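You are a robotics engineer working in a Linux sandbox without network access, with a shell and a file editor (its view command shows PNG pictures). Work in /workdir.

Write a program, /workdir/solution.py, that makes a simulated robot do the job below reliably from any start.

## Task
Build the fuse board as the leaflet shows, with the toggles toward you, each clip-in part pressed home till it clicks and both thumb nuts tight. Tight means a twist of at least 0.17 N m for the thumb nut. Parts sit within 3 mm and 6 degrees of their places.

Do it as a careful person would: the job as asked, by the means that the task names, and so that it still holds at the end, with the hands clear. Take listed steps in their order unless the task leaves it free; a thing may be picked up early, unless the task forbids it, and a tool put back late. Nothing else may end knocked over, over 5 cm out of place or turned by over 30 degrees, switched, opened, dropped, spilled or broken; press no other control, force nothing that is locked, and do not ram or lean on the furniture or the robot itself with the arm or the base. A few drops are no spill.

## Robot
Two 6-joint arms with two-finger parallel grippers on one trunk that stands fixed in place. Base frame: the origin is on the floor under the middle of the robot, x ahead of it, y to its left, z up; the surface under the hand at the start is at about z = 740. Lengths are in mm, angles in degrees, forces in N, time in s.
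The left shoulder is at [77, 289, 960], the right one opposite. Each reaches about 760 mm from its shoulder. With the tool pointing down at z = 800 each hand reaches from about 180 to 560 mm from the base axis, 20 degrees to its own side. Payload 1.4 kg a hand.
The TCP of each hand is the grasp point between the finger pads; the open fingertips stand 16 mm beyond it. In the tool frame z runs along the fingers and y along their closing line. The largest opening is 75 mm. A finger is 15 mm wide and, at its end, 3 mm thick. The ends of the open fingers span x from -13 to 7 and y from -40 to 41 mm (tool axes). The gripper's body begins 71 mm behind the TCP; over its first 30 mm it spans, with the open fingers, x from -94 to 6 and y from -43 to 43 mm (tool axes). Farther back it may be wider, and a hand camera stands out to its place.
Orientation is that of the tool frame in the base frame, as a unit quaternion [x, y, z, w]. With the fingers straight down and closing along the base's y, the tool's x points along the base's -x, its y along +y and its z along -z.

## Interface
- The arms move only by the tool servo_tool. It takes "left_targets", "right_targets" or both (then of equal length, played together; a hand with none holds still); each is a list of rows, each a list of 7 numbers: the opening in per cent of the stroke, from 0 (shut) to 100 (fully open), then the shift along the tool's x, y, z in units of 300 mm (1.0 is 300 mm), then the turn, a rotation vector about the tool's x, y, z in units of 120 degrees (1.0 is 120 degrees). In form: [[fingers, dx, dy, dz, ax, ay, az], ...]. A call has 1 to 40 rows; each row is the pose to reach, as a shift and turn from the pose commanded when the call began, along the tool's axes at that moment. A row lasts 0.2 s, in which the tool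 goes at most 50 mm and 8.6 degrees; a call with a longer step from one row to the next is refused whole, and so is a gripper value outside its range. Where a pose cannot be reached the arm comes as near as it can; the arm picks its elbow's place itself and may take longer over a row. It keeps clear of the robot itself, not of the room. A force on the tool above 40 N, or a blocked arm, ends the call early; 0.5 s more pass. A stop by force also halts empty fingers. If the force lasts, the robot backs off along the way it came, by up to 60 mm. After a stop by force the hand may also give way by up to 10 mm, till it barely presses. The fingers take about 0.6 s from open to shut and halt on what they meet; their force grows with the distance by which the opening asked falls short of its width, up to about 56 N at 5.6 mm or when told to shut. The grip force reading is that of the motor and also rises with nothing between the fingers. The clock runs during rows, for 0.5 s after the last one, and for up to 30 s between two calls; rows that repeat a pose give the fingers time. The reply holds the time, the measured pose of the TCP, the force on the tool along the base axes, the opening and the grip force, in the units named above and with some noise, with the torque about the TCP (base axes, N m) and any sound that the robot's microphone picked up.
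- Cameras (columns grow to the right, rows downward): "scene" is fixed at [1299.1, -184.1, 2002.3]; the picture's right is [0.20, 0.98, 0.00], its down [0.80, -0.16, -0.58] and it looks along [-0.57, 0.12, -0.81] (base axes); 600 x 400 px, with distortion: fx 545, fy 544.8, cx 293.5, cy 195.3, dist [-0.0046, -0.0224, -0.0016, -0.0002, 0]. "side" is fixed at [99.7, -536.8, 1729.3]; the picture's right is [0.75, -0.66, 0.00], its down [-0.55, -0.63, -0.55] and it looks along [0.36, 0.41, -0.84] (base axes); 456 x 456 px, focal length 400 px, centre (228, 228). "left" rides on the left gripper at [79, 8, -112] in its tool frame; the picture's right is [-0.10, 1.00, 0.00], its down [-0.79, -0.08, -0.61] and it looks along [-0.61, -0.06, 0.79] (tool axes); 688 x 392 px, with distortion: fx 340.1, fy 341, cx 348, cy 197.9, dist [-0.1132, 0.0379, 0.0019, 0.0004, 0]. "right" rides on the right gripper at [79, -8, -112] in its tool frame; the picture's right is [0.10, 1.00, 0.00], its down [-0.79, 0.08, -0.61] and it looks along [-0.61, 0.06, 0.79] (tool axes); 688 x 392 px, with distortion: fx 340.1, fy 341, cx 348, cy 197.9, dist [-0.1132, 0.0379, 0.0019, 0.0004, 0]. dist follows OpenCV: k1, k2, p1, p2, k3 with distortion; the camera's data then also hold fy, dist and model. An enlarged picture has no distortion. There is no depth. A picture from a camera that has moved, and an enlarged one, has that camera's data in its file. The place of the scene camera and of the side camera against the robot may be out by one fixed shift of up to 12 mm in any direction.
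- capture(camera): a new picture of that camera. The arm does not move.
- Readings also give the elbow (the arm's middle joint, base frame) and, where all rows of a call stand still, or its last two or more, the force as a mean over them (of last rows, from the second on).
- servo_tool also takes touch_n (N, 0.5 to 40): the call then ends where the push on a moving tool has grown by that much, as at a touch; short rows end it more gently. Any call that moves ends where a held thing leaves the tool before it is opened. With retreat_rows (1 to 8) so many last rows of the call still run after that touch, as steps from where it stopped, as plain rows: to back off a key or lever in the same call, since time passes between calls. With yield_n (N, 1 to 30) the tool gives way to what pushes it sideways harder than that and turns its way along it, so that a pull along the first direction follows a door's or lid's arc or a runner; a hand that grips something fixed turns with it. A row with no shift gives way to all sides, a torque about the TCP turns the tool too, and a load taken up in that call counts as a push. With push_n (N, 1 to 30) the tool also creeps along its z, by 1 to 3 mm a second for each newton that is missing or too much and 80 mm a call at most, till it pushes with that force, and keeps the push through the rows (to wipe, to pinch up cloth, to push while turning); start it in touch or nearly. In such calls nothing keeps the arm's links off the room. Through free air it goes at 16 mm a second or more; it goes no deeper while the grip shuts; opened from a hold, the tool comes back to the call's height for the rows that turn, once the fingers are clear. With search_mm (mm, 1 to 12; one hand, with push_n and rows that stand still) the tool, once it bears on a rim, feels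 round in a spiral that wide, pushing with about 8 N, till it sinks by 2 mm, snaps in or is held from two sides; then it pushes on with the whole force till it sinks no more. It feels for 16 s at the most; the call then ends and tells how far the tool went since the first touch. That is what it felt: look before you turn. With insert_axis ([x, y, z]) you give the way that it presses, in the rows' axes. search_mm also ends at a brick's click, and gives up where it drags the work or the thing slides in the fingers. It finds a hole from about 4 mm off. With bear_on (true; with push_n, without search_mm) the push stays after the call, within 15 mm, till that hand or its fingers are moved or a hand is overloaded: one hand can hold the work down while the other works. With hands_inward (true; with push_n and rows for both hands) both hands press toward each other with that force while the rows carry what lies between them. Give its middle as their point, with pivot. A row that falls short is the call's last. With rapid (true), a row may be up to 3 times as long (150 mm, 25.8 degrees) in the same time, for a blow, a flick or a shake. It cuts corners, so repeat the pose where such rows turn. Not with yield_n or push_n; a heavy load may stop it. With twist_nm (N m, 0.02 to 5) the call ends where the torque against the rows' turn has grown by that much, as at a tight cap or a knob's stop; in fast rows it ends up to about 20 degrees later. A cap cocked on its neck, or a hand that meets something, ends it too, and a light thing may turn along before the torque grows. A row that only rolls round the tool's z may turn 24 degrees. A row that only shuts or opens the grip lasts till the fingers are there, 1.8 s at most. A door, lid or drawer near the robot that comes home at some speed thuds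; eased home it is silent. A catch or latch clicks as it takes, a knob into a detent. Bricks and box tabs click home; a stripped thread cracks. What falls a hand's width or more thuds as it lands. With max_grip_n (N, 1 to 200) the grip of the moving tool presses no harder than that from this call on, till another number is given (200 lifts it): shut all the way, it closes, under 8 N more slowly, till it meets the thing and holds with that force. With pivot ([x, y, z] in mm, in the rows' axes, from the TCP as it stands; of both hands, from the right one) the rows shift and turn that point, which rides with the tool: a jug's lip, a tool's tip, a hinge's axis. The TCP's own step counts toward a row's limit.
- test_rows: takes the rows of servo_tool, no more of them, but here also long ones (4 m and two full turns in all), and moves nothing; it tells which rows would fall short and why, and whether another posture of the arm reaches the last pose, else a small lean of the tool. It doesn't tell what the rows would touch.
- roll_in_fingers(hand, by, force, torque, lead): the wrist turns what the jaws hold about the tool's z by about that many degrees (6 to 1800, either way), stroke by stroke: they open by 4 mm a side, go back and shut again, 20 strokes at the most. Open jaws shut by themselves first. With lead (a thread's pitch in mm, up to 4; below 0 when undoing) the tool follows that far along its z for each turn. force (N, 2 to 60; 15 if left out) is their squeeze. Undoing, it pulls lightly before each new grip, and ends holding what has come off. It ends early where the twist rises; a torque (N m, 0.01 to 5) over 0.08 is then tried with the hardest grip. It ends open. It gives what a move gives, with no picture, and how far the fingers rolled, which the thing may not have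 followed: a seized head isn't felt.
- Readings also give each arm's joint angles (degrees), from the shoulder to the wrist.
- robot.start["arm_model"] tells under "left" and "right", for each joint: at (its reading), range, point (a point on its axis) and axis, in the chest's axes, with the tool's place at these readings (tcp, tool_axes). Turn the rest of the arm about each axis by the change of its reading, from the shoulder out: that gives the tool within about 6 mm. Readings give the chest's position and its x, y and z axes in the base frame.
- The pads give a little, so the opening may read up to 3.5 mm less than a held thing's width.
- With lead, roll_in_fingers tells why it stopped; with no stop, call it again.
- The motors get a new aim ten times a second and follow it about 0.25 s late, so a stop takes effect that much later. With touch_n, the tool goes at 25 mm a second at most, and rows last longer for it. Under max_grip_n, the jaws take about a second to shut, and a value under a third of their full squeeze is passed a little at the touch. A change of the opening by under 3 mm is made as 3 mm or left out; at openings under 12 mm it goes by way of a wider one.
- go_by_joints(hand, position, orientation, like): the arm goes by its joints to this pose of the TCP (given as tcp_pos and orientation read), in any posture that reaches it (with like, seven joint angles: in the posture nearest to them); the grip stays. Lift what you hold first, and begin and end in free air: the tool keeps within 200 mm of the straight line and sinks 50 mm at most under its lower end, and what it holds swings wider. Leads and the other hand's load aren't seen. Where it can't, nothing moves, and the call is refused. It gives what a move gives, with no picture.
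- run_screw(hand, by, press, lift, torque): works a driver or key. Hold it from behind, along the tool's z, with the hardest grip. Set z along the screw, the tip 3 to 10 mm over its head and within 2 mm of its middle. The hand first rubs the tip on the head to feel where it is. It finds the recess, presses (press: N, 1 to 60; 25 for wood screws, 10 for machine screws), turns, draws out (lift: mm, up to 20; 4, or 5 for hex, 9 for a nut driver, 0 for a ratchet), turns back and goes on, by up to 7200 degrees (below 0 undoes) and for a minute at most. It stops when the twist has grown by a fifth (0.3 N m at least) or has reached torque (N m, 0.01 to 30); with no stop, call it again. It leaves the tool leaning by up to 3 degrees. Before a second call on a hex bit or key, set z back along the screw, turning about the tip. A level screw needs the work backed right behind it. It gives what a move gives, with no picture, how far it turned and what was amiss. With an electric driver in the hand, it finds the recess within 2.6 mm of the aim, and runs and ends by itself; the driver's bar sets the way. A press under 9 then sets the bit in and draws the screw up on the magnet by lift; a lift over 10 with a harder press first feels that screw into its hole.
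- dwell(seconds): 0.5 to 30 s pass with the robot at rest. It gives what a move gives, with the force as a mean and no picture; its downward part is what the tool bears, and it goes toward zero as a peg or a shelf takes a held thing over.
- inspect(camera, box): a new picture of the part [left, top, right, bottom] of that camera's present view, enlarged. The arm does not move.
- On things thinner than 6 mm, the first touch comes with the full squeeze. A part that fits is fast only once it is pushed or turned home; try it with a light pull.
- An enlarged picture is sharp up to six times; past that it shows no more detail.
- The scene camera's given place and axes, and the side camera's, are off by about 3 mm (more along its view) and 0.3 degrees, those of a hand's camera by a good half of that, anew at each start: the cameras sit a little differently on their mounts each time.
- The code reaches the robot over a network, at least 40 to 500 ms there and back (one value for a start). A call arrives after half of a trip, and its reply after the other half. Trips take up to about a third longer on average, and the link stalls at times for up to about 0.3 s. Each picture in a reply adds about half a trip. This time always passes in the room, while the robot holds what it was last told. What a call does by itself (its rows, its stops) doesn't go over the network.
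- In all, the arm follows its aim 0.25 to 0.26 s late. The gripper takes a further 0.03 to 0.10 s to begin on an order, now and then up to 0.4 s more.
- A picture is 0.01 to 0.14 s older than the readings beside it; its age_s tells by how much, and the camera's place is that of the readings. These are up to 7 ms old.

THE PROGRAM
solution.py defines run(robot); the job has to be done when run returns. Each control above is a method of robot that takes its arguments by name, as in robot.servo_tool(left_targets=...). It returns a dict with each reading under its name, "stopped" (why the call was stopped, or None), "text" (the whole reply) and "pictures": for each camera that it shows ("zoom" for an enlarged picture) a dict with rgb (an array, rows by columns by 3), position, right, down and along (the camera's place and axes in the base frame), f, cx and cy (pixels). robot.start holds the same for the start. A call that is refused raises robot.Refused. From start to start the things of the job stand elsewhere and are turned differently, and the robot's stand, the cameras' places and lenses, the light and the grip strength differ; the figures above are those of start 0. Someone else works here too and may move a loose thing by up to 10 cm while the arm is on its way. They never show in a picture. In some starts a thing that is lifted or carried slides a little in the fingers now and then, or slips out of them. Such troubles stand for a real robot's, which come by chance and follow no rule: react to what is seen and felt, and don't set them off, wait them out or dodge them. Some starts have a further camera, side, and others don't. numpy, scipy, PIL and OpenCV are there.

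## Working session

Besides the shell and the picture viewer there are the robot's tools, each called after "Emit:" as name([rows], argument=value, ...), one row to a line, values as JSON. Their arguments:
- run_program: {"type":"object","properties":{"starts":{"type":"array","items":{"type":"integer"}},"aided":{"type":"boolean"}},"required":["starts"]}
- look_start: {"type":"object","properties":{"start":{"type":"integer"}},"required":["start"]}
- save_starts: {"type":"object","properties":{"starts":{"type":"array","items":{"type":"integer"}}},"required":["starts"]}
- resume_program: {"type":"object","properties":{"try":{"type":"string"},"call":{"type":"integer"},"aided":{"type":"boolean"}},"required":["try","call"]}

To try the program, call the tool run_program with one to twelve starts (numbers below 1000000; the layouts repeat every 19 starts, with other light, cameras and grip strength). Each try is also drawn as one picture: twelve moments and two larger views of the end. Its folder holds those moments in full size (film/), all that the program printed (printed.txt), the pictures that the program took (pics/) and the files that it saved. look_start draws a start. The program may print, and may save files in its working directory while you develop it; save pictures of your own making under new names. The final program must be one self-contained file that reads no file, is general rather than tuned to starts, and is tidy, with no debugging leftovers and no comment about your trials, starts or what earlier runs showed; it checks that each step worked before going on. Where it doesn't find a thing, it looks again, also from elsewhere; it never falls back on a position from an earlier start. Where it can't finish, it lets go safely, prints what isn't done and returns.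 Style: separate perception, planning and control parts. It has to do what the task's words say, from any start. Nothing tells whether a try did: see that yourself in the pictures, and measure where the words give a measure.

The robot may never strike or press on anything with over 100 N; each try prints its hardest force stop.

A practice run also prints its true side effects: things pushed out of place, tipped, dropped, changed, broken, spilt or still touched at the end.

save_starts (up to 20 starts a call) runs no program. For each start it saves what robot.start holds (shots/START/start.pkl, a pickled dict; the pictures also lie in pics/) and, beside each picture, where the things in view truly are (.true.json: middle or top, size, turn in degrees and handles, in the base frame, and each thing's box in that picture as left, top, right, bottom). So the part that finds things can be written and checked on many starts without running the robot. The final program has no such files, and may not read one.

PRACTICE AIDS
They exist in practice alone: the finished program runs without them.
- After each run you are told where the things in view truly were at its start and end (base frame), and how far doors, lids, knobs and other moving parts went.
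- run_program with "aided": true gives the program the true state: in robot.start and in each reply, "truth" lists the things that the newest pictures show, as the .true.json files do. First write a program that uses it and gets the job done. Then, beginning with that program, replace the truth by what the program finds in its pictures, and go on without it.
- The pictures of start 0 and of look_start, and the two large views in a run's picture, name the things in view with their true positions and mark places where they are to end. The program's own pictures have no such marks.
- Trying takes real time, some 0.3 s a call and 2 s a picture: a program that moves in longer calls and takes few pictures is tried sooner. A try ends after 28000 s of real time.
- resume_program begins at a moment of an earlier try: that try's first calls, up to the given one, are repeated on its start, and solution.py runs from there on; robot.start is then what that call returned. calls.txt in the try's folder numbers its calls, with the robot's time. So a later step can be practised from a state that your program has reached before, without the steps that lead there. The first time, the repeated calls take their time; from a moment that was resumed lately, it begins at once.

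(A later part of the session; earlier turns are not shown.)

```bash
cd /workdir && cat src/60_planning.py
```

```text
# ======================================================================================
# Planning: room, routes and viewpoints
# ======================================================================================

FINGER_GAP = 6          # between each open finger and the part
ROUTE_ROOM = 22


def gaps(points, obstacles, limit):
    """How far points are from some placed shapes, up to a limit."""
    flat = points.reshape(-1, 3)
    result = np.full(len(flat), float(limit))
    low, high = flat.min(0, initial=1e4), flat.max(0, initial=-1e4)
    for shape, frame in obstacles:
        corners = apply(frame, shape.corners)
        start, end = corners.min(0) - limit, corners.max(0) + limit
        if np.all(start < high) and np.all(end > low):
            near = np.nonzero(flat[:, 2] < end[2])[0]
            for axis in (1, 0):
                near = near[(flat[near, axis] > start[axis]) & (flat[near, axis] < end[axis])]
            result[near] = np.minimum(result[near], shape.gaps(apply(inverse(frame), flat[near]), limit))
    return result.reshape(points.shape[:-1])


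def clearances(arm, postures, openings, obstacles, limit, load=None):
    """The room round an arm in each of some postures, with each of its openings and any points that it carries."""
    result = np.zeros(len(postures))
    openings = np.broadcast_to(openings, (len(postures), np.shape(openings)[-1]))
    for start in range(0, len(postures), 100):
        chunk = slice(start, start + 100)
        frames = arm.model.frames(postures[chunk])
        points = [hand_points(frames[:, 6], column) for column in openings[chunk].T]
        room = [HAND_ROOM] * len(points) + [np.full(len(skin), 8) for _, skin in LINK_POINTS]
        points += [apply(frames[:, index], skin) for index, skin in LINK_POINTS]
        if load is not None:
            points, room = points + [apply(frames[:, 6], load)], room + [np.zeros(len(load))]
        points = np.concatenate(points, 1)
        result[chunk] = (np.minimum(gaps(points, obstacles, limit + 8), 3 * (points[..., 2] - TABLE - 1.2)) - np.concatenate(room)).min(1)
    return np.minimum(result, limit)


def posture_costs(arm, postures):
    """Postures near a joint's limit cost more, those beyond it without end."""
    margins = arm.model.margins(postures)
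    return np.where(margins.min(-1) > 2.5, np.sum(np.clip(1 - margins / [14, 14, 14, 14, 14, 14], 0, 1) ** 2, -1) * 2
                    + np.clip(1 - (postures[..., 2] - 25) / 45, 0, 1) ** 2 * 4, np.inf)


def plan_route(arm, start, goal, opening, obstacles, load=None):
    """Postures that lead from one posture to another with room to spare."""
    def room_along(path):
        dense = np.vstack([np.linspace(a, b, int(np.abs(b - a).max() / 3) + 2) for a, b in zip(path, path[1:])])
        away = [np.abs(dense - end).max(1) for end in (start, goal)]
        needed = np.minimum(ROUTE_ROOM, np.minimum(*(room - 3 + .7 * far for room, far in zip(ends, away))))
        return np.min(clearances(arm, dense, [opening], obstacles, ROUTE_ROOM, load) - needed)

    def raised(posture, height):
        return arm.model.solve(shift(height * Z) @ arm.model.tool(posture))

    ends = clearances(arm, np.array([start, goal]), [opening], obstacles, ROUTE_ROOM, load)
    paths = [[]] + [[raised(start, height), raised(goal, height)] for height in (30, 70, 120)]
    paths += [[start + lift, goal + lift] for lift in np.outer((8, 16, 28), [0, -1, .3, .3, 0, 0])]
    random = np.random.default_rng(0)
    for spread in np.linspace(8, 35, 60):
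        detour = random.normal(size=6) * spread - [0, spread, 0, 0, 0, 0]
        paths.append([start + share * (goal - start) + detour for share in random.uniform((0, .6), (.4, 1))])
    best, most = None, -12
    for path in paths:
        if all(arm.model.margins(via).min() > 1 for via in path):
            room = room_along([start, *path, goal])
            if room > most:
                best, most = path, room
            if room >= 0:
                break
    if best is None:
        raise Trouble(f'the {arm.name} arm finds no free way')
    return [*best, goal]


def plan_approach(arm, tool, opening, obstacles, ways=None, load=None):
    """A pose in the clear from which a straight move leads to a tool pose: along the tool, from above, or between."""
    ways = unit(np.linspace(-tool[:3, 2], Z, 4)) if ways is None else ways
    lengths = np.arange(8, 121, 8)
    starts = pose(tool[:3, :3], tool[:3, 3] + lengths[:, None, None] * ways).reshape(-1, 4, 4)
    postures = arm.model.solve(starts)
    costs, room = posture_costs(arm, postures), np.zeros(len(starts))
    room[np.isfinite(costs)] = clearances(arm, postures[np.isfinite(costs)], [opening], obstacles, 16, load)
    costs, room = costs.reshape(len(lengths), -1), room.reshape(len(lengths), -1)
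    tightest = np.minimum.accumulate(np.minimum(room, 6))
    costs = np.maximum.accumulate(costs) + 3 * (1 - tightest / 6) ** 2 + 6 * (1 - room / 16) + np.abs(lengths - 40)[:, None] / 50
    if not np.isfinite(costs).any():
        raise Trouble(f'the {arm.name} hand has no straight way in')
    return starts[np.argmin(costs + np.arange(len(ways)) * .1)]


def plan_viewpoint(arm, target, distance, obstacles, avoid=(), load=None):
    """A posture from which the hand's camera has a free sight of a point, from a side not yet used."""
    toward = heading(target[:2] - (60, 300 * arm.side))
    yaws, leans, stretches = (grid.ravel() for grid in np.meshgrid(np.arange(-100, 101, 20), np.arange(-24, 49, 12), (1, 1.2, 1.5, 1.9, 2.4)))
    turns = pointing_down(toward + yaws, leans)
    eye, sight = CAMERA_MOUNTS[arm.side][:3, 3], rot_y(-22) @ Z
    tools = pose(turns, target - (turns @ (eye + np.outer(distance * stretches, sight))[..., None])[..., 0])
    postures = arm.model.solve(tools)
    costs = posture_costs(arm, postures) + 3 * (stretches - 1) + (leans / 30) ** 2 + norm(postures - arm.joints) / 80
    eyes = tools[:, :3, 3] + turns @ eye
    for used in avoid:
        costs += 6 * np.clip(1 - angle_between(eyes - target, used - target) / 45, 0, 1)
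    best = np.isfinite(costs)
    room = clearances(arm, postures[best], [arm.opening], obstacles, 30, load)
    lines = target + np.linspace(.1, 1, 30)[:, None, None] * (eyes[best] - target)
    hidden = gaps(lines, obstacles, 5).min(0) < 4
    costs = costs[best] + 4 * hidden + np.where(room > 18, (30 - room) / 12, np.inf)
    if not np.isfinite(costs).any():
        raise Trouble(f'the {arm.name} camera has no viewpoint')
    return postures[best][costs.argmin()]


# ======================================================================================
# Planning: grips, and how a part gets to its seat
# ======================================================================================

PAD = np.array([(x, 0, z) for z in range(-3, 16, 2) for x in range(5, -24, -2) if x > -6.5 - (16 - z) * .84])


@dataclass
class Grips:
    """Tool poses in a part's frame, the widths that they hold and what speaks against each."""
    tools: np.ndarray
    widths: np.ndarray
    costs: np.ndarray

    def __getitem__(self, index):
        return Grips(self.tools[index], self.widths[index], self.costs[index])

    def for_pressing(self):
        """The same grips, dearer the more a push down on the part would turn it in the fingers."""
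        levers = np.sum(apply(self.tools, [(-1, 0, 10)])[:, 0] * np.cross(self.tools[:, :3, 1], Z), 1)
        return Grips(self.tools, self.widths, self.costs + (levers / 7) ** 2)


@functools.cache
def grips_of(kind):
    turns = (rot_y(np.arange(0, 360, 7.5))[:, None] @ rot_z([0, 180])).reshape(-1, 3, 3)
    fingers = np.vstack([solid.skin(12) for solid in finger_solids(1, 0)])
    found = []
    for faces in kind.faces:
        half = np.array(faces.half)
        spots = [np.linspace(-extent, extent, min(9, int(extent / 2) * 2 + 1)) * (extent > 3) for extent in half + [0, 1]]
        tools = pose(turns[:, None], [(u, 0, v) for u in spots[0] for v in spots[1]]).reshape(-1, 4, 4) @ shift(1, 0, -9)
        pads = apply(tools, PAD)[..., ::2]
        touching = np.prod(np.clip((half - np.abs(pads)) / 3, 0, 1), -1)
        areas = 4 * touching.sum(1) * max(1, 8 / half[0])
        axes = pose(np.c_[faces.along, faces.across, np.cross(faces.along, faces.across)], faces.centre)
        middles = np.einsum('nk,nkc->nc', touching, pads) / (touching.sum(1)[:, None] + 1e-9)
        levers = np.abs(middles - apply(inverse(axes), kind.shape.middle)[::2]) / np.maximum(half, 12)
        keep = areas > 24
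        tools, costs = axes @ tools[keep], 60 / areas[keep] + levers[keep] ** 2 @ [1, .2]
        points = np.vstack([(fingers + [0, faces.width / 2 + 3, 0]) * [1, s, 1] for s in (1, -1)] + [HAND_POINTS[HAND_SIDES == 0]])
        room = np.concatenate([kind.hull.gaps(apply(chunk, points).reshape(-1, 3), 4).reshape(len(chunk), -1).min(1)
                               for chunk in np.array_split(tools, 8)])
        found.append((tools[room > 2], np.full(np.sum(room > 2), faces.width), costs[room > 2]))
    return Grips(*map(np.concatenate, zip(*found)))


def reaching_costs(arm, tools):
    """The postures for some grips from above with level fingers, and what each costs before obstacles are counted."""
    level = (np.abs(tools[..., 2, 1]) < .08) & (tools[..., 2, 2] < -.25)
    postures = np.full(level.shape + (6,), np.nan)
    postures[level] = arm.model.solve(tools[level])
    lowest = (tools[..., 2, :3] @ hand_shape(STROKE).corners[-8:].T).min(-1) + tools[..., 2, 3]
    costs = posture_costs(arm, postures) + 1.5 * (1 + tools[..., 2, 2]) + (postures[..., 4] / 90 - 1) ** 2
    return postures, np.where(level & (lowest > TABLE + 8) & np.isfinite(costs), costs, np.inf)


def holding_costs(arm, grips, frames, obstacles):
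    """What each grip costs an arm with the part at each of some poses."""
    postures, costs = reaching_costs(arm, frames[:, None] @ grips.tools)
    able = np.isfinite(costs + grips.costs)
    widths = np.broadcast_to(grips.widths, able.shape)[able]
    room = clearances(arm, postures[able], np.add.outer(widths, [-3, 2 * FINGER_GAP]), obstacles, 6)
    costs[able] += np.where(room > .8, 2 * (1 - room / 6) ** 2, np.inf)
    return costs + grips.costs


@dataclass
class Move:
    """Take a part with one arm and grip, then seat it, set it down, or hand it to the other arm's grip."""
    cost: float
    action: str
    arm: object
    grip: Grips
    start: np.ndarray
    goal: np.ndarray
    second_grip: Grips = None


class Options:
    """The grips with which one arm can hold a part at a pose, each with the best of the part's equal turns."""

    def __init__(self, arm, grips, frames, costs):
        self.arm, self.index = arm, np.nonzero(np.isfinite(costs.min(0)))[0]
        self.grips = Grips(grips.tools, grips.widths, costs.min(0))[self.index]
        self.frames = frames[costs.argmin(0)][self.index]

    @classmethod
    def at(cls, arm, kind, grips, frame, obstacles):
        return cls(arm, grips, frame @ kind.twins, holding_costs(arm, grips, frame @ kind.twins, obstacles))


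def plan_direct(kind, taking, seat, obstacles):
    grips = taking.grips.for_pressing()
    costs = holding_costs(taking.arm, grips, seat @ kind.twins, obstacles)
    if np.isfinite(costs).any():
        twin, best = np.unravel_index(costs.argmin(), costs.shape)
        return Move(costs[twin, best], 'seat', taking.arm, grips[best], taking.frames[best], seat @ kind.twins[twin])


def plan_station(kind, taking, seating, stations, obstacles):
    """Set the part down where a grip that can seat it is to be had."""
    legs, bound = (taking, seating), np.zeros(len(stations))
    for leg in legs:
        some = leg.grips[np.argsort(leg.grips.costs)[::len(leg.grips.costs) // 150 + 1]]
        bound += (reaching_costs(leg.arm, stations[:, None] @ some.tools)[1] + some.costs).min(1)
    moves = []
    for station in stations[np.argsort(bound)[:min(24, np.isfinite(bound).sum())]]:
        down, up = (holding_costs(leg.arm, leg.grips, station[None], obstacles)[0] for leg in legs)
        best = down.argmin()
        if np.isfinite(down[best] + up.min()):
            moves.append(Move(down[best] + up.min() + 1, 'set down', taking.arm, taking.grips[best], taking.frames[best], station))
        if len(moves) == 4:
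            break
    return min(moves, key=lambda move: move.cost, default=None)


HANDOVER_POSES = pose(Rotation.random(1200, random_state=0).as_matrix()[:, None],
                      [(340, 0, 940), (410, 0, 940), (380, 80, 960), (380, -80, 960)]).reshape(-1, 4, 4)


def hands_room(first, second):
    """The room between two hands on one part while either opens and draws back."""
    room = np.inf
    for still, moving in ((first, second), (second, first)):
        points = np.vstack([hand_points(inverse(still.tools) @ moving.tools @ shift(0, 0, -back), moving.widths + gap)
                            for back, gap in ((0, 0), (0, 2 * FINGER_GAP), (25, 2 * FINGER_GAP))])
        room = min(room, np.min(hand_shape(round(still.widths)).gaps(points, 20) - np.tile(HAND_ROOM, 3)))
    return room


def plan_handover(kind, taking, seating, obstacles):
    """Pass the part through the air to a grip of the other arm that can seat it."""
    def marks(grips):
        return apply(grips.tools, [(0, 0, 12), (-12, 0, -5), (-30, 0, -30), (-50, 0, -90), (84, 0, -118)]).swapaxes(0, 1)

    apart = np.array([norm(a[:, None] - b) for a, b in zip(marks(taking.grips), marks(seating.grips))])
    crowding = np.clip(1 - apart / np.array([28, 45, 90, 180, 110])[:, None, None], 0, 1)
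    totals = taking.grips.costs[:, None] + seating.grips.costs + 12 * np.sum(crowding ** 2, 0)
    totals += np.random.default_rng(0).uniform(0, .6, totals.shape)
    moves = []
    for pair in np.argsort(totals, axis=None)[:400]:
        given, taken = np.unravel_index(pair, totals.shape)
        holds = ((taking.arm, taking.grips[given]), (seating.arm, seating.grips[taken]))
        room = hands_room(holds[0][1], holds[1][1])
        if room < 7:
            continue
        frames = HANDOVER_POSES @ shift(-kind.shape.middle)
        postures = [arm.model.solve(frames @ grip.tools) for arm, grip in holds]
        costs = sum(posture_costs(arm, joints) + norm((joints - arm.home) / [90, 90, 90, 150, 90, 150]) ** 2 / 2
                    for (arm, _), joints in zip(holds, postures))
        for best in np.argsort(costs)[:min(5, np.isfinite(costs).sum())]:
            links = [arm.model.body(joints[best], STROKE)[:-1] for (arm, _), joints in zip(holds, postures)]
            if all(clearances(arm, joints[best][None], [STROKE], obstacles + other, 25)[0] >= 25
                   for (arm, _), joints, other in zip(holds, postures, links[::-1])):
                cost = holds[0][1].costs + holds[1][1].costs + costs[best] + 25 / room
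                moves.append(Move(cost, 'hand over', taking.arm, holds[0][1], taking.frames[given], frames[best], holds[1][1]))
                break
        if len(moves) == 30:
            break
    return min(moves, key=lambda move: move.cost, default=None)


def free_stations(kind, area, obstacles):
    """Poses in which a part can lie by itself in an area of the table."""
    (near, _), (right, left) = area + np.array([1, -1]) * (kind.shape.radius * .8 + 10)
    spots = np.array([(x, y, TABLE) for x in np.arange(max(near, 240), 620, 35) for y in np.arange(right, left, 35)])
    spots = spots[norm(np.abs(spots[:, :2]) - (60, 300)) < 560]
    room = gaps(spots + 5 * Z, obstacles, 120)
    chosen = []
    for spot in spots[np.argsort(-room)][:np.sum(room > kind.shape.radius * .6 + 12)]:
        if all(norm(spot - other) > 65 for other in chosen):
            chosen.append(spot)
    yaws = range(0, 360, 15) if len(kind.twins) < 3 else range(0, 360, 30)
    stations = np.array([pose(rot_z(yaw), spot) @ rest for spot in chosen[:16] for yaw in yaws for rest in kind.rests]).reshape(-1, 4, 4)
    return stations[gaps(apply(stations, kind.skin), obstacles, 20).min(1, initial=20) > 15]


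def plan_move(kind, takings, arms, seat, area, obstacles):
    """The cheapest next move toward a seat, or none."""
    takings = [taking for taking in takings if len(taking.frames)]
    moves = [plan_direct(kind, taking, seat, obstacles) for taking in takings]
    if takings and not any(move and move.cost < 6 for move in moves):
        seatings = [Options.at(arm, kind, grips_of(kind).for_pressing(), seat, obstacles) for arm in arms]
        stations = free_stations(kind, area, obstacles)
        for taking, seating in itertools.product(takings, (seating for seating in seatings if len(seating.frames))):
            moves.append(plan_station(kind, taking, seating, stations, obstacles))
            if taking.arm is not seating.arm and kind.shape.radius > 35:
                moves.append(plan_handover(kind, taking, seating, obstacles))
    return min(filter(None, moves), key=lambda move: move.cost, default=None)
```

```bash
cd /workdir && cat src/70_control.py src/75_eyes.py
```

```text
# ======================================================================================
# Control: one arm
# ======================================================================================

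ROW_TIME = .2
AIM_LIMITS = JOINT_LIMITS + [.3, -.3] - np.outer(np.arange(6) == 2, (6, 0))
FAST, STEADY, SLOW = 200, 90, 25        # mm per second


class Friction:
    """How far each joint's aim must lead for it to move: a band whose middle and half width are learnt."""

    def __init__(self):
        self.band = np.array([[0, .3], [-.2, 1.45], [-.2, 1.05], [0, 1.2], [0, 1], [0, .78]])
        self.doubt = np.tile(np.eye(2) * .04, (6, 1, 1))

    def lead(self, ways):
        return self.band[:, 0] + ways * self.band[:, 1]

    def drift(self, middle, width=0):
        self.doubt[:, 0, 0] += np.square(middle)
        self.doubt[:, 1, 1] += np.square(width)

    def learn(self, joint, way, lead, noise):
        row = np.array([1, way])
        gain = self.doubt[joint] @ row / (row @ self.doubt[joint] @ row + noise ** 2)
        self.band[joint] += gain * np.clip(lead - row @ self.band[joint], -1.5, 1.5)
        self.doubt[joint] -= np.outer(gain, row @ self.doubt[joint])


def reading_of(reply, name):
    return pose(Rotation.from_quat(reply[f'{name}_orientation']).as_matrix(), reply[f'{name}_tcp_pos'])


class Arm:
    """An arm with soft, sticky joints. 'Joints' are true angles, 'motors' their readings, 'aim' their command."""

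    def __init__(self, robot, name, calibration):
        self.robot, self.name, self.side, self.calibration = robot, name, SIDES[name], calibration
        self.friction = Friction()
        self.motors, self.slack = None, np.zeros(6)
        self.read(robot.start)
        self.aim, self.aim_known = self.motors.copy(), False
        self.opening, self.squeeze, self.push = STROKE, 200, np.zeros(6)
        self.home = solve_joints(self.side, pose(pointing_down(20 * self.side), (290, 400 * self.side, 985)))
        self.held, self.hold, self.held_width = None, None, 0       # a part, the tool's pose in its frame, and the opening

    def read(self, reply):
        motors = np.array(reply[f'{self.name}_joint angles'], float)[[0, 1, 3, 4, 5, 6]]
        place = tool_pose(self.side, motors)[:3, 3]
        slopes = jacobian(self.side, motors, place)[:3]
        motors += slopes.T @ np.linalg.solve(slopes @ slopes.T + 9 * np.eye(3), reply[f'{self.name}_tcp_pos'] - place)
        if self.motors is not None:
            self.slack = np.clip(self.slack + (motors - self.motors) / np.maximum(GEAR_PLAY, .1), -1, 1)
        self.motors, self.reply, self.width = motors, reply, reply[f'{self.name}_width']

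    @property
    def model(self):
        return self.calibration.models[self.side]

    @property
    def joints(self):
        return self.model.joints(self.motors, self.slack)

    @property
    def tool(self):
        return self.model.tool(self.joints)

    @property
    def camera(self):
        return self.tool @ self.model.mount

    def body(self):
        return self.model.body(self.joints, self.width)

    def posture(self, tool):
        joints = self.model.solve(tool)
        if self.model.margins(joints).min() <= 0:
            raise Trouble(f'the {self.name} hand cannot reach a pose')
        return joints

    def sighted(self, view, fresh=True):
        """Give a picture of the hand's camera its true pose. A fresh picture's own readings are the newest."""
        if fresh:
            self.motors = solve_joints(self.side, view.frame @ inverse(CAMERA_MOUNTS[self.side]))
        view.frame = self.camera
        view.blockers[:1] = [(hand_in_view(round(self.width + (2 if self.held else 0))), self.tool)]

    def anchor(self):
        """Make the command known again by naming a pose outright; only in free air."""
        tool = tool_pose(self.side, self.motors)
        try:
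            self.read(self.robot.go_by_joints(hand=self.name, position=tool[:3, 3].tolist(),
                                              orientation=Rotation.from_matrix(tool[:3, :3]).as_quat().tolist(),
                                              like=np.insert(self.motors, 2, 0).tolist()))
        except self.robot.Refused:
            return
        self.aim, self.aim_known = solve_joints(self.side, tool), True

    def send(self, aims, openings=None, **options):
        """Play a list of aims as rows. Returns all that the robot said."""
        openings = np.broadcast_to(self.opening if openings is None else openings, len(aims))
        rows, last = [], self.aim
        for aim, opening in zip(np.clip(aims, *AIM_LIMITS.T), openings):
            step = untwist(inverse(tool_pose(self.side, last)) @ tool_pose(self.side, aim))
            count = int(max(norm(step[:3]) / 46, norm(step[3:]) / 8)) + 1
            rows += [(between, opening) for between in np.linspace(last, aim, count + 1)[1:]]
            last = aim
        said = ''
        while rows:
            tools = inverse(tool_pose(self.side, self.aim)) @ tool_pose(self.side, [aim for aim, _ in rows[:40]])
            steps = untwist(tools)
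            count = np.argmax(np.r_[norm(steps[:, 3:]) > 115, True] | np.r_[norm(steps[:, :3]) > 290, True])
            batch, rows = rows[:count], rows[count:]
            targets = np.c_[[opening / STROKE * 100 for _, opening in batch], steps[:count, :3] / 300, steps[:count, 3:] / 120]
            self.read(self.robot.servo_tool(**{f'{self.name}_targets': targets.tolist()}, **options))
            self.aim, self.opening = batch[-1]
            said += self.reply['text']
            if self.reply['stopped']:
                self.aim, self.aim_known = self.motors.copy(), False
                if self.held and 'left the tool' in self.reply['stopped']:
                    part, self.held = self.held, None
                    part.frame = self.tool @ inverse(self.hold)
                    raise Lost(part, 'has slipped from the fingers')
                raise Trouble(self.reply['stopped'])
        return said

    def aims_along(self, path, speed):
        """Aims that carry the joints through some postures, and the way that each joint goes last."""
        path = np.vstack([self.joints, *path])
        dense = np.vstack([path[:1]] + [np.linspace(a, b, int(np.abs(b - a).max() / 3) + 2)[1:] for a, b in zip(path, path[1:])])
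        tools = tool_pose(self.side, dense)
        steps = untwist(inverse(tools[:-1]) @ tools[1:])
        lengths = np.r_[0, np.cumsum(np.max([norm(steps[:, :3]), 5.5 * norm(steps[:, 3:]), 5 * np.abs(np.diff(dense, axis=0)).max(1)], 0))]
        count = int(lengths[-1] / speed / ROW_TIME) + 1
        pace = np.r_[.6, np.ones(count), (.6, .3, .12) if speed > SLOW else ()]
        marks = np.cumsum(pace) / pace.sum() * lengths[-1]
        goals = np.transpose([np.interp(marks, lengths, column) for column in dense.T])
        aims, ways, farthest, run = [], np.zeros(6), path[0].copy(), np.zeros(6)
        for goal in goals:
            moves = ((goal - farthest) * ways > 0) | (np.abs(goal - farthest) > .1)
            turned = np.where(moves, np.sign(goal - farthest), ways)
            run = np.where(turned == ways, run, 0) + np.abs(goal - farthest) * moves
            ways, farthest = turned, np.where(moves, goal, farthest)
            lead = self.friction.lead(ways) + self.model.play * ways - self.model.offsets
            if not aims:
                aims.append(np.where(ways != 0, path[0] + lead, self.aim - self.push))
            aims.append(np.where(ways != 0, farthest + lead, self.aim - self.push))
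        return aims + aims[-1:], ways * (run > .5)

    def follow(self, path, speed=FAST, opening=None, free=True, push=None):
        """Go through some postures, with a push if given; in free air, learn from where the joints come to rest."""
        before, push = self.motors, np.zeros(6) if push is None else push
        aims, ways = self.aims_along(path, speed)
        pushes, self.push = np.linspace(self.push, push, len(aims) - 1), push
        said = self.send(aims + pushes[np.r_[:len(pushes), -1]], opening)
        travel = min(np.abs(self.motors - before).max(), 40)
        self.friction.drift(.04 + .004 * travel, .02 + .002 * travel)
        self.slack = np.where(ways != 0, ways, self.slack)
        for joint in np.nonzero(ways * free)[0]:
            self.friction.learn(joint, ways[joint], self.aim[joint] - self.motors[joint], .06 if speed <= SLOW else .15)
        return said

    def line(self, tool, start=None):
        """Postures along the straight way to a tool pose."""
        start = self.tool if start is None else start
        step = untwist(inverse(start) @ tool)
        count = int(max(norm(step[:3]) / 20, norm(step[3:]) / 8)) + 1
        return [self.posture(start @ twist(step * share)) for share in np.arange(1, count + 1) / count]

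    def move(self, tool, speed=STEADY, **options):
        return self.follow(self.line(tool), speed, **options)

    def settle(self, tool, run_up, tolerance=.6, tries=4, point=(0, 0, 0)):
        """Come to rest at a pose exactly. Joints at rest jump when they start, so each try takes a run-up."""
        goal = self.posture(tool)
        back = np.nan_to_num(self.model.solve(shift(run_up) @ tool) - goal)
        back = np.where(back < 0, -1, 1) * np.maximum(np.abs(back), .8)
        for _ in range(tries):
            miss = untwist(shift(-np.array(point)) @ inverse(tool) @ self.tool @ shift(point))
            if norm(miss[:3]) < tolerance and norm(miss[3:]) < tolerance:
                break
            self.follow([goal + back], STEADY, free=False)
            self.follow([goal], SLOW)

    def grip(self, opening, squeeze=None):
        """Move the fingers alone."""
        options = {} if squeeze in (None, self.squeeze) else {'max_grip_n': squeeze}
        self.squeeze = squeeze or self.squeeze
        return self.send([self.aim] * 4, opening, **options)

    def lean(self, force, point):
        """The change of aim that makes the tool push with a force at a point."""
        return jacobian(self.side, self.joints, point)[:3].T @ force / JOINT_STIFFNESS * 180 / np.pi

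    def press(self, motors, force, point):
        """Push from a posture with a force, over and above the joints' friction."""
        push = self.lean(force, point)
        aim, self.push = motors + push + self.friction.lead(np.clip(push, -1, 1)), push
        return self.send(np.linspace(self.aim, aim, 4)[[1, 2, 3, 3]])

    def relax(self):
        """Take the strain out of the arm where it stands."""
        for _ in range(2):
            self.send(np.linspace(self.aim, self.motors + self.friction.lead(0), 4)[1:])
        self.push = np.zeros(6)


# ======================================================================================
# Control: the cameras
# ======================================================================================

TABLE_SPOTS = np.array([(x, y, TABLE) for x in np.linspace(240, 700, 20) for y in np.linspace(-480, 480, 41)])


def cube_round(point, radius):
    return point + radius * np.vstack([np.eye(3), -np.eye(3)])


class Cameras:
    """Takes pictures and gives each its true pose, its colour balance and what of the robot hides its sight."""

    def __init__(self, robot, arms):
        self.robot, self.arms = robot, {arm.name: arm for arm in arms}
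        self.wide = {name: View(picture) for name, picture in robot.start['pictures'].items()}
        self.fixed = [name for name in self.wide if name not in self.arms]
        self.corrections = {name: np.eye(4) for name in self.fixed}
        self.balances = {name: wood_balance(view.colours(TABLE_SPOTS)) for name, view in self.wide.items()}

    def take(self, name, points=None, closest=4):
        """A picture, enlarged round some points if they are given."""
        wide, arm = self.wide[name], self.arms.get(name)
        if arm:
            wide.frame = arm.camera
        box = None if points is None else wide.box_round(points, closest)
        if box is None or box[2] - box[0] > .85 * wide.size[0]:
            view = View(self.robot.capture(camera=name)['pictures'][name])
        else:
            view = View(self.robot.inspect(camera=name, box=box)['pictures']['zoom'])
        view.camera, view.balance = name, self.balances[name]
        if arm:
            arm.sighted(view)
        else:
            view.frame = self.corrections[name] @ view.frame
        view.blockers += [thing for other in self.arms.values() if other is not arm for thing in other.body()]
        return view

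    def rebalance(self, views, known):
        """Set each camera's colour balance by the table top in its pictures."""
        for name in {view.camera for view in views}:
            own = [view for view in views if view.camera == name]
            colours = np.vstack([view.colours(TABLE_SPOTS[Swatch(view, known).at(TABLE_SPOTS) != UNSEEN]) for view in own])
            self.balances[name][:] = wood_balance(colours)
            for view in own:
                view.slopes.clear()
```

```bash
cd /workdir && cat src/80_job.py src/90_hands.py
```

```text
# ======================================================================================
# The scene: what is known about the things on the table, and how it is kept true
# ======================================================================================

# Bearing from the shoulder, distance from it, height, yaw and lean of a hand that looks over its half of the table.
LOOKOUTS = ((25, 250, 1040, 0, 8), (-5, 260, 1080, 0, 14), (-35, 280, 1080, 0, 14),
            (-10, 330, 960, 70, -10), (10, 330, 960, -70, -10), (-20, 400, 1030, 30, 14))
GOOD_FIT, HELD_FIT = .38, .3
HOLD_SPREAD = np.array([1, .5, 1, 1.2, 2.5, 1.2])
PICTURE_SPREAD = np.array([.3, .3, .3, .7, .7, .7])


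def doubt_matrix(spread, stretch):
    """The covariance of a twist with a spread along each axis and a further one along some shift."""
    stretch = np.r_[stretch, 0, 0, 0]
    return np.diag(spread ** 2) + np.outer(stretch, stretch)


@dataclass(eq=False)
class Part:
    kind: Kind
    frame: np.ndarray
    seated: bool = False

    @property
    def middle(self):
        return apply(self.frame, self.kind.shape.middle)

    @property
    def corners(self):
        return apply(self.frame, self.kind.hull.corners)


class Scene:
    def __init__(self, robot):
        self.calibration = Calibration(pose(rot_z(-90), (480, 0, TABLE)))
        self.arms = [Arm(robot, name, self.calibration) for name in SIDES]
        self.cameras = Cameras(robot, self.arms)
        self.leaflet = self.board @ shift(0, 170, 0)
        self.parts = []

    @property
    def board(self):
        return self.calibration.board

    @property
    def area(self):
        """The part of the bench round the board where things can lie."""
        return self.board[:2, 3:] + [[-300, 400], [-600, 600]]

    def other(self, arm):
        return self.arms[arm is self.arms[0]]

    def placed(self, without):
        for arm in self.arms:
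            if arm.held:
                arm.held.frame = arm.tool @ inverse(arm.hold)
        return [part for part in self.parts if part is not without]

    def obstacles(self, without=None):
        return ([(BOARD_HULL, self.board), (LEAFLET.hull, self.leaflet), (TRUNK, np.eye(4))]
                + [(part.kind.hull, part.frame) for part in self.placed(without)])

    def scenery(self, without=None):
        return [(BOARD, self.board), (LEAFLET.shape, self.leaflet)] + [(part.kind.shape, part.frame) for part in self.placed(without)]

    def travel(self, arm, posture, opening=None):
        load = arm.held and apply(inverse(arm.hold), arm.held.kind.skin)
        obstacles = self.obstacles(arm.held) + self.other(arm).body()
        arm.model.base = arm.model.usual_base
        arm.follow(plan_route(arm, arm.joints, posture, max(arm.width, opening or 0), obstacles, load), opening=opening)

    def park(self, arm):
        if np.abs(arm.joints - arm.home).max() > 8:
            self.travel(arm, arm.home)

    def sight_board(self, arm, view, doubt):
        """Fit the board in a hand's picture and let that improve the calibration."""
        fit = fit_pose([view], BOARD, self.board, doubt * np.array([9, 9, 9, 2.5, 2.5, 2.5]), pivot=view.frame)
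        fit = fit_pose([view], BOARD, fit.frame, (3, 3, 3, 1, 1, 1), pivot=fit.frame, count=600)
        if fit.score > .4 and fit.points > 150:
            self.calibration.add(arm.side, arm.motors, arm.slack, view.frame, fit)
            return True
        return False

    def calibrate(self):
        for arm in self.arms:
            arm.anchor()
            self.park(arm)
        fit = find_board(self.cameras.take('scene', cube_round(np.array([480, 0, TABLE]), 330)))
        self.calibration.restart(pose(rot_z(heading(fit.frame[:3, 0])), (*fit.frame[:2, 3], TABLE)))
        self.leaflet = self.board @ shift(0, 170, 0)
        for arm in self.arms:
            eyes, seen = [], 0
            while seen < 6 and len(eyes) < 10:
                target = self.board[:3, 3] + 20 * Z
                self.travel(arm, plan_viewpoint(arm, target, max(220, 340 - 30 * seen), self.obstacles(), eyes))
                view = self.cameras.take(arm.name)
                eyes.append(view.frame[:3, 3])
                seen += self.sight_board(arm, view, max(.25, 1 / (1 + seen)))
            self.park(arm)
        for name in self.cameras.fixed:
            view = self.cameras.take(name, apply(self.board, BOARD.corners))
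            fit = fit_pose([view], BOARD, self.board, (8, 8, 8, .3, .3, .3), pivot=view.frame)
            if fit.score > GOOD_FIT:
                self.cameras.corrections[name] = self.board @ inverse(fit.frame)

    def overview(self):
        """Pictures of the whole table from the fixed cameras and from both hands."""
        views = []
        for name in self.cameras.fixed:
            for x, y in itertools.product((-115, 175), (-400, 0, 400)):
                tile = self.board[:3, 3] + (x, y, 0) + list(itertools.product((-170, 170), (-230, 230), (0, 70)))
                views.append(self.cameras.take(name, tile, 6))
        for arm in self.arms:
            for bearing, distance, height, yaw, lean in LOOKOUTS:
                place = (60, 300 * arm.side, height) + rot_z(bearing * arm.side) @ X * distance
                posture = arm.model.solve(pose(pointing_down((bearing + yaw) * arm.side, lean), place))
                if arm.model.margins(posture).min() > 1:
                    self.travel(arm, posture)
                    views.append(self.cameras.take(arm.name))
            self.park(arm)
        return views

    def take_stock(self):
        views = self.overview()
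        known = [(BOARD_HULL, self.board), (TRUNK, np.eye(4))]
        self.cameras.rebalance(views, known)
        survey = Survey(views, known)
        self.leaflet = find_leaflet(survey.best_views(LEAFLET.shape, self.board @ shift(0, 225, 0), 5), self.board)
        survey.accept(LEAFLET, self.leaflet)
        self.parts = [Part(kind, frame) for kind, frame, _ in survey.find_all([kind for kind, _ in ASSEMBLY], self.area)]

    def search(self, part):
        """Find a part anew near its last place."""
        spot, eyes = np.r_[part.middle[:2], TABLE + 15], []
        arm = self.arms[int(spot[1] < 0)]
        self.parts.remove(part)
        views = []
        for _ in range(3):
            self.travel(arm, plan_viewpoint(arm, spot, 270, self.obstacles(), eyes))
            views.append(self.cameras.take(arm.name))
            eyes.append(views[-1].frame[:3, 3])
        views += [self.cameras.take(name, cube_round(spot, 170), 6) for name in self.cameras.fixed]
        score, frame = Survey(views, self.obstacles()).find(part.kind, spot[:2, None] + [-150, 150])
        if score < LEAST_MATCH:
            raise Trouble(f'the {part.kind.name} is not to be found')
        part.frame = frame
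        self.parts.append(part)

    def match(self, view, part, frame, spread, pivot=None):
        """Fit a part to a picture; the score tells how well both edges and colour agree."""
        others = self.scenery(part)
        fit = fit_pose([view], part.kind.shape, frame, spread, others, pivot)
        fit.score *= min(1, fit.points / 40) * min(1, .4 + key_share(view, part.kind, fit.frame, others))
        return fit

    def relocate(self, part, view):
        """Bring a loose part's pose up to date from a close picture. Returns whether it is still about where it was."""
        kind, middle = part.kind, shift(part.middle)
        guesses = [part.frame]
        if not kind.round:
            guesses += [middle @ pose(rot_z(180)) @ inverse(middle) @ part.frame, part.frame @ pose(rot_z(180))]
        guesses = [guess for index, guess in enumerate(guesses) if all(distance_between(kind, guess, other) > 1 for other in guesses[:index])]
        for doubt in (4, 12):
            spread = (doubt, doubt, 1.5, .4, .4, .01 if kind.round else 2 + doubt)
            fits = [self.match(view, part, guess, spread) for guess in guesses]
            best = max(fits, key=lambda fit: fit.score + .03 * (fit is fits[0]))
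            if best.score > GOOD_FIT:
                stayed = distance_between(kind, best.frame, part.frame) < 9
                part.frame = best.frame
                return stayed
        raise Lost(part, 'is not where it was')

    def refit_held(self, arm, views):
        """Measure how a part sits in the fingers. A picture only tells where it is across the line of sight."""
        part, pads = arm.held, arm.tool @ shift(0, 0, 8)
        frame = arm.tool @ inverse(arm.hold)
        slide = unit(pads[2, :3] * (1, 0, 1))
        for doubt in (1, 3):
            spread = HOLD_SPREAD * (doubt, 1, doubt, 1, doubt, 1)
            fits = [self.match(view, part, frame, spread * (2.5, 2, 2.5, 1, 1.5, 1), pads) for view in views]
            if fits[0].score > HELD_FIT:
                break
        else:
            raise Trouble(f'the {part.kind.name} does not sit in the fingers as it should')
        information, pull = np.linalg.inv(doubt_matrix(spread, 1.5 * doubt * slide)), np.zeros(6)
        for view, fit in zip(views, fits):
            if fit.score > HELD_FIT:
                sight = unit(apply(frame, part.kind.shape.middle) - view.frame[:3, 3]) @ pads[:3, :3]
                noise = doubt_matrix(PICTURE_SPREAD * (1 if view.camera == arm.name else 2), 20 * sight)
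                weight = np.linalg.inv(noise + 4 * np.linalg.inv(fit.information + 1e-4 * np.eye(6)))
                information, pull = information + weight, pull + weight @ untwist(inverse(pads) @ fit.frame @ inverse(frame) @ pads)
        part.frame = pads @ twist(np.linalg.solve(information, pull)) @ inverse(pads) @ frame
        arm.hold = inverse(part.frame) @ arm.tool

    def register(self, arm):
        """Set an arm's model right for the place at hand by its picture of the board. Returns the picture."""
        view = self.cameras.take(arm.name)
        fit = fit_pose([view], BOARD, self.board, (1.2, 1.2, 1.2, .25, .25, .25), self.scenery()[1:], view.frame, 700)
        if fit.score > .3:
            arm.model.base = self.board @ inverse(fit.frame) @ arm.model.base
            arm.sighted(view, False)
        return view


# ======================================================================================
# Control: taking, passing, setting down and seating parts
# ======================================================================================

class Handler:
    def __init__(self, scene):
        self.scene, self.cameras = scene, scene.cameras

    def look_at_held(self, arm, fixed=()):
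        if abs(arm.width - arm.held_width) > 4.5:
            part, arm.held = arm.held, None
            raise Lost(part, 'has slipped from the fingers')
        corners = apply(arm.tool @ inverse(arm.hold), arm.held.kind.hull.corners)
        views = [self.cameras.take(arm.name, corners, 2.5)] + [self.cameras.take(name, corners, 6) for name in fixed]
        self.scene.refit_held(arm, views)

    @staticmethod
    def reach(arm, hover, goal, tolerance):
        """Go straight from a pose in the clear to a goal."""
        arm.settle(hover, 12 * unit(hover[:3, 3] - goal[:3, 3]), 1.5, 2)
        arm.move(goal, 40)
        for _ in range(2):
            if norm(arm.tool[:3, 3] - goal[:3, 3]) > tolerance:
                arm.move(goal, SLOW)

    def close_on(self, arm, part, hold, width):
        arm.grip(0, part.kind.squeeze)
        if abs(arm.width + 1 - width) > 4:
            raise Trouble(f'the fingers did not close on the {part.kind.name} as they should')
        miss = untwist(inverse(part.frame @ hold) @ arm.tool)
        arm.held, arm.hold, arm.held_width = part, hold @ twist(miss * (1, 0, 1, 0, 1, 0)), arm.width

    def let_go(self, arm):
        """Open the fingers and draw them back. Returns the part."""
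        part, opening = arm.held, min(STROKE, arm.width + 1 + 2 * FINGER_GAP)
        part.frame, arm.held = arm.tool @ inverse(arm.hold), None
        arm.grip(opening)
        obstacles = self.scene.obstacles() + self.scene.other(arm).body()
        arm.move(plan_approach(arm, arm.tool, opening, obstacles), 50, free=False)
        return part

    def lift(self, arm):
        load = apply(inverse(arm.hold), arm.held.kind.skin)
        arm.move(plan_approach(arm, arm.tool, arm.width, self.scene.obstacles(arm.held), Z[None], load), 50, free=False)

    def take(self, part, move):
        scene, arm = self.scene, move.arm
        hold, opening = move.grip.tools, min(STROKE, move.grip.widths + 2 * FINGER_GAP)
        part.frame = move.start
        scene.park(scene.other(arm))
        hover = plan_approach(arm, part.frame @ hold, opening, scene.obstacles())
        scene.travel(arm, arm.posture(hover), opening)
        if not scene.relocate(part, self.cameras.take(arm.name)):
            raise Trouble(f'the {part.kind.name} lies otherwise than was thought')
        part.frame = min(part.frame @ part.kind.twins, key=lambda frame: norm(untwist(inverse(move.start) @ frame)))
        goal = part.frame @ hold
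        self.reach(arm, shift(hover[:3, 3] - (move.start @ hold)[:3, 3]) @ goal, goal, 2)
        self.close_on(arm, part, hold, move.grip.widths)
        self.lift(arm)
        self.look_at_held(arm)

    def hover_over(self, arm, frame):
        """Carry the held part to a place straight above a pose. Returns the height."""
        load = apply(inverse(arm.hold), arm.held.kind.skin)
        hover = plan_approach(arm, frame @ arm.hold, arm.width, self.scene.obstacles(arm.held), Z[None], load)
        self.scene.travel(arm, arm.posture(hover))
        self.look_at_held(arm)
        return hover[2, 3] - (frame @ arm.hold)[2, 3]

    def set_down(self, arm, frame):
        height = self.hover_over(arm, frame)
        arm.settle(shift(height * Z) @ frame @ arm.hold, 12 * Z, 1.5)
        arm.move(shift(8 * Z) @ frame @ arm.hold, 50)
        arm.move(shift(-2 * Z) @ frame @ arm.hold, SLOW, free=False)
        part = self.let_go(arm)
        part.frame = frame
        self.scene.relocate(part, self.cameras.take(arm.name))

    def hand_over(self, giver, frame, grip):
        scene, taker, part = self.scene, self.scene.other(giver), giver.held
        scene.travel(giver, giver.posture(frame @ giver.hold))
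        self.look_at_held(giver)
        opening, back = min(STROKE, grip.widths + 2 * FINGER_GAP), shift(0, 0, -45)
        scene.travel(taker, taker.posture(giver.tool @ inverse(giver.hold) @ grip.tools @ back), opening)
        frame = giver.tool @ inverse(giver.hold)
        fit = scene.match(self.cameras.take(taker.name), part, frame, (3, 3, 3, 1.5, 1.5, 1.5))
        part.frame = fit.frame if fit.score > HELD_FIT else frame
        goal = part.frame @ grip.tools
        self.reach(taker, goal @ back, goal, 2)
        self.close_on(taker, part, grip.tools, grip.widths)
        giver.held = None
        giver.grip(min(STROKE, giver.width + 1 + 2 * FINGER_GAP))
        giver.move(giver.tool @ back, 50, free=False)
        scene.park(giver)
        self.look_at_held(taker)
```

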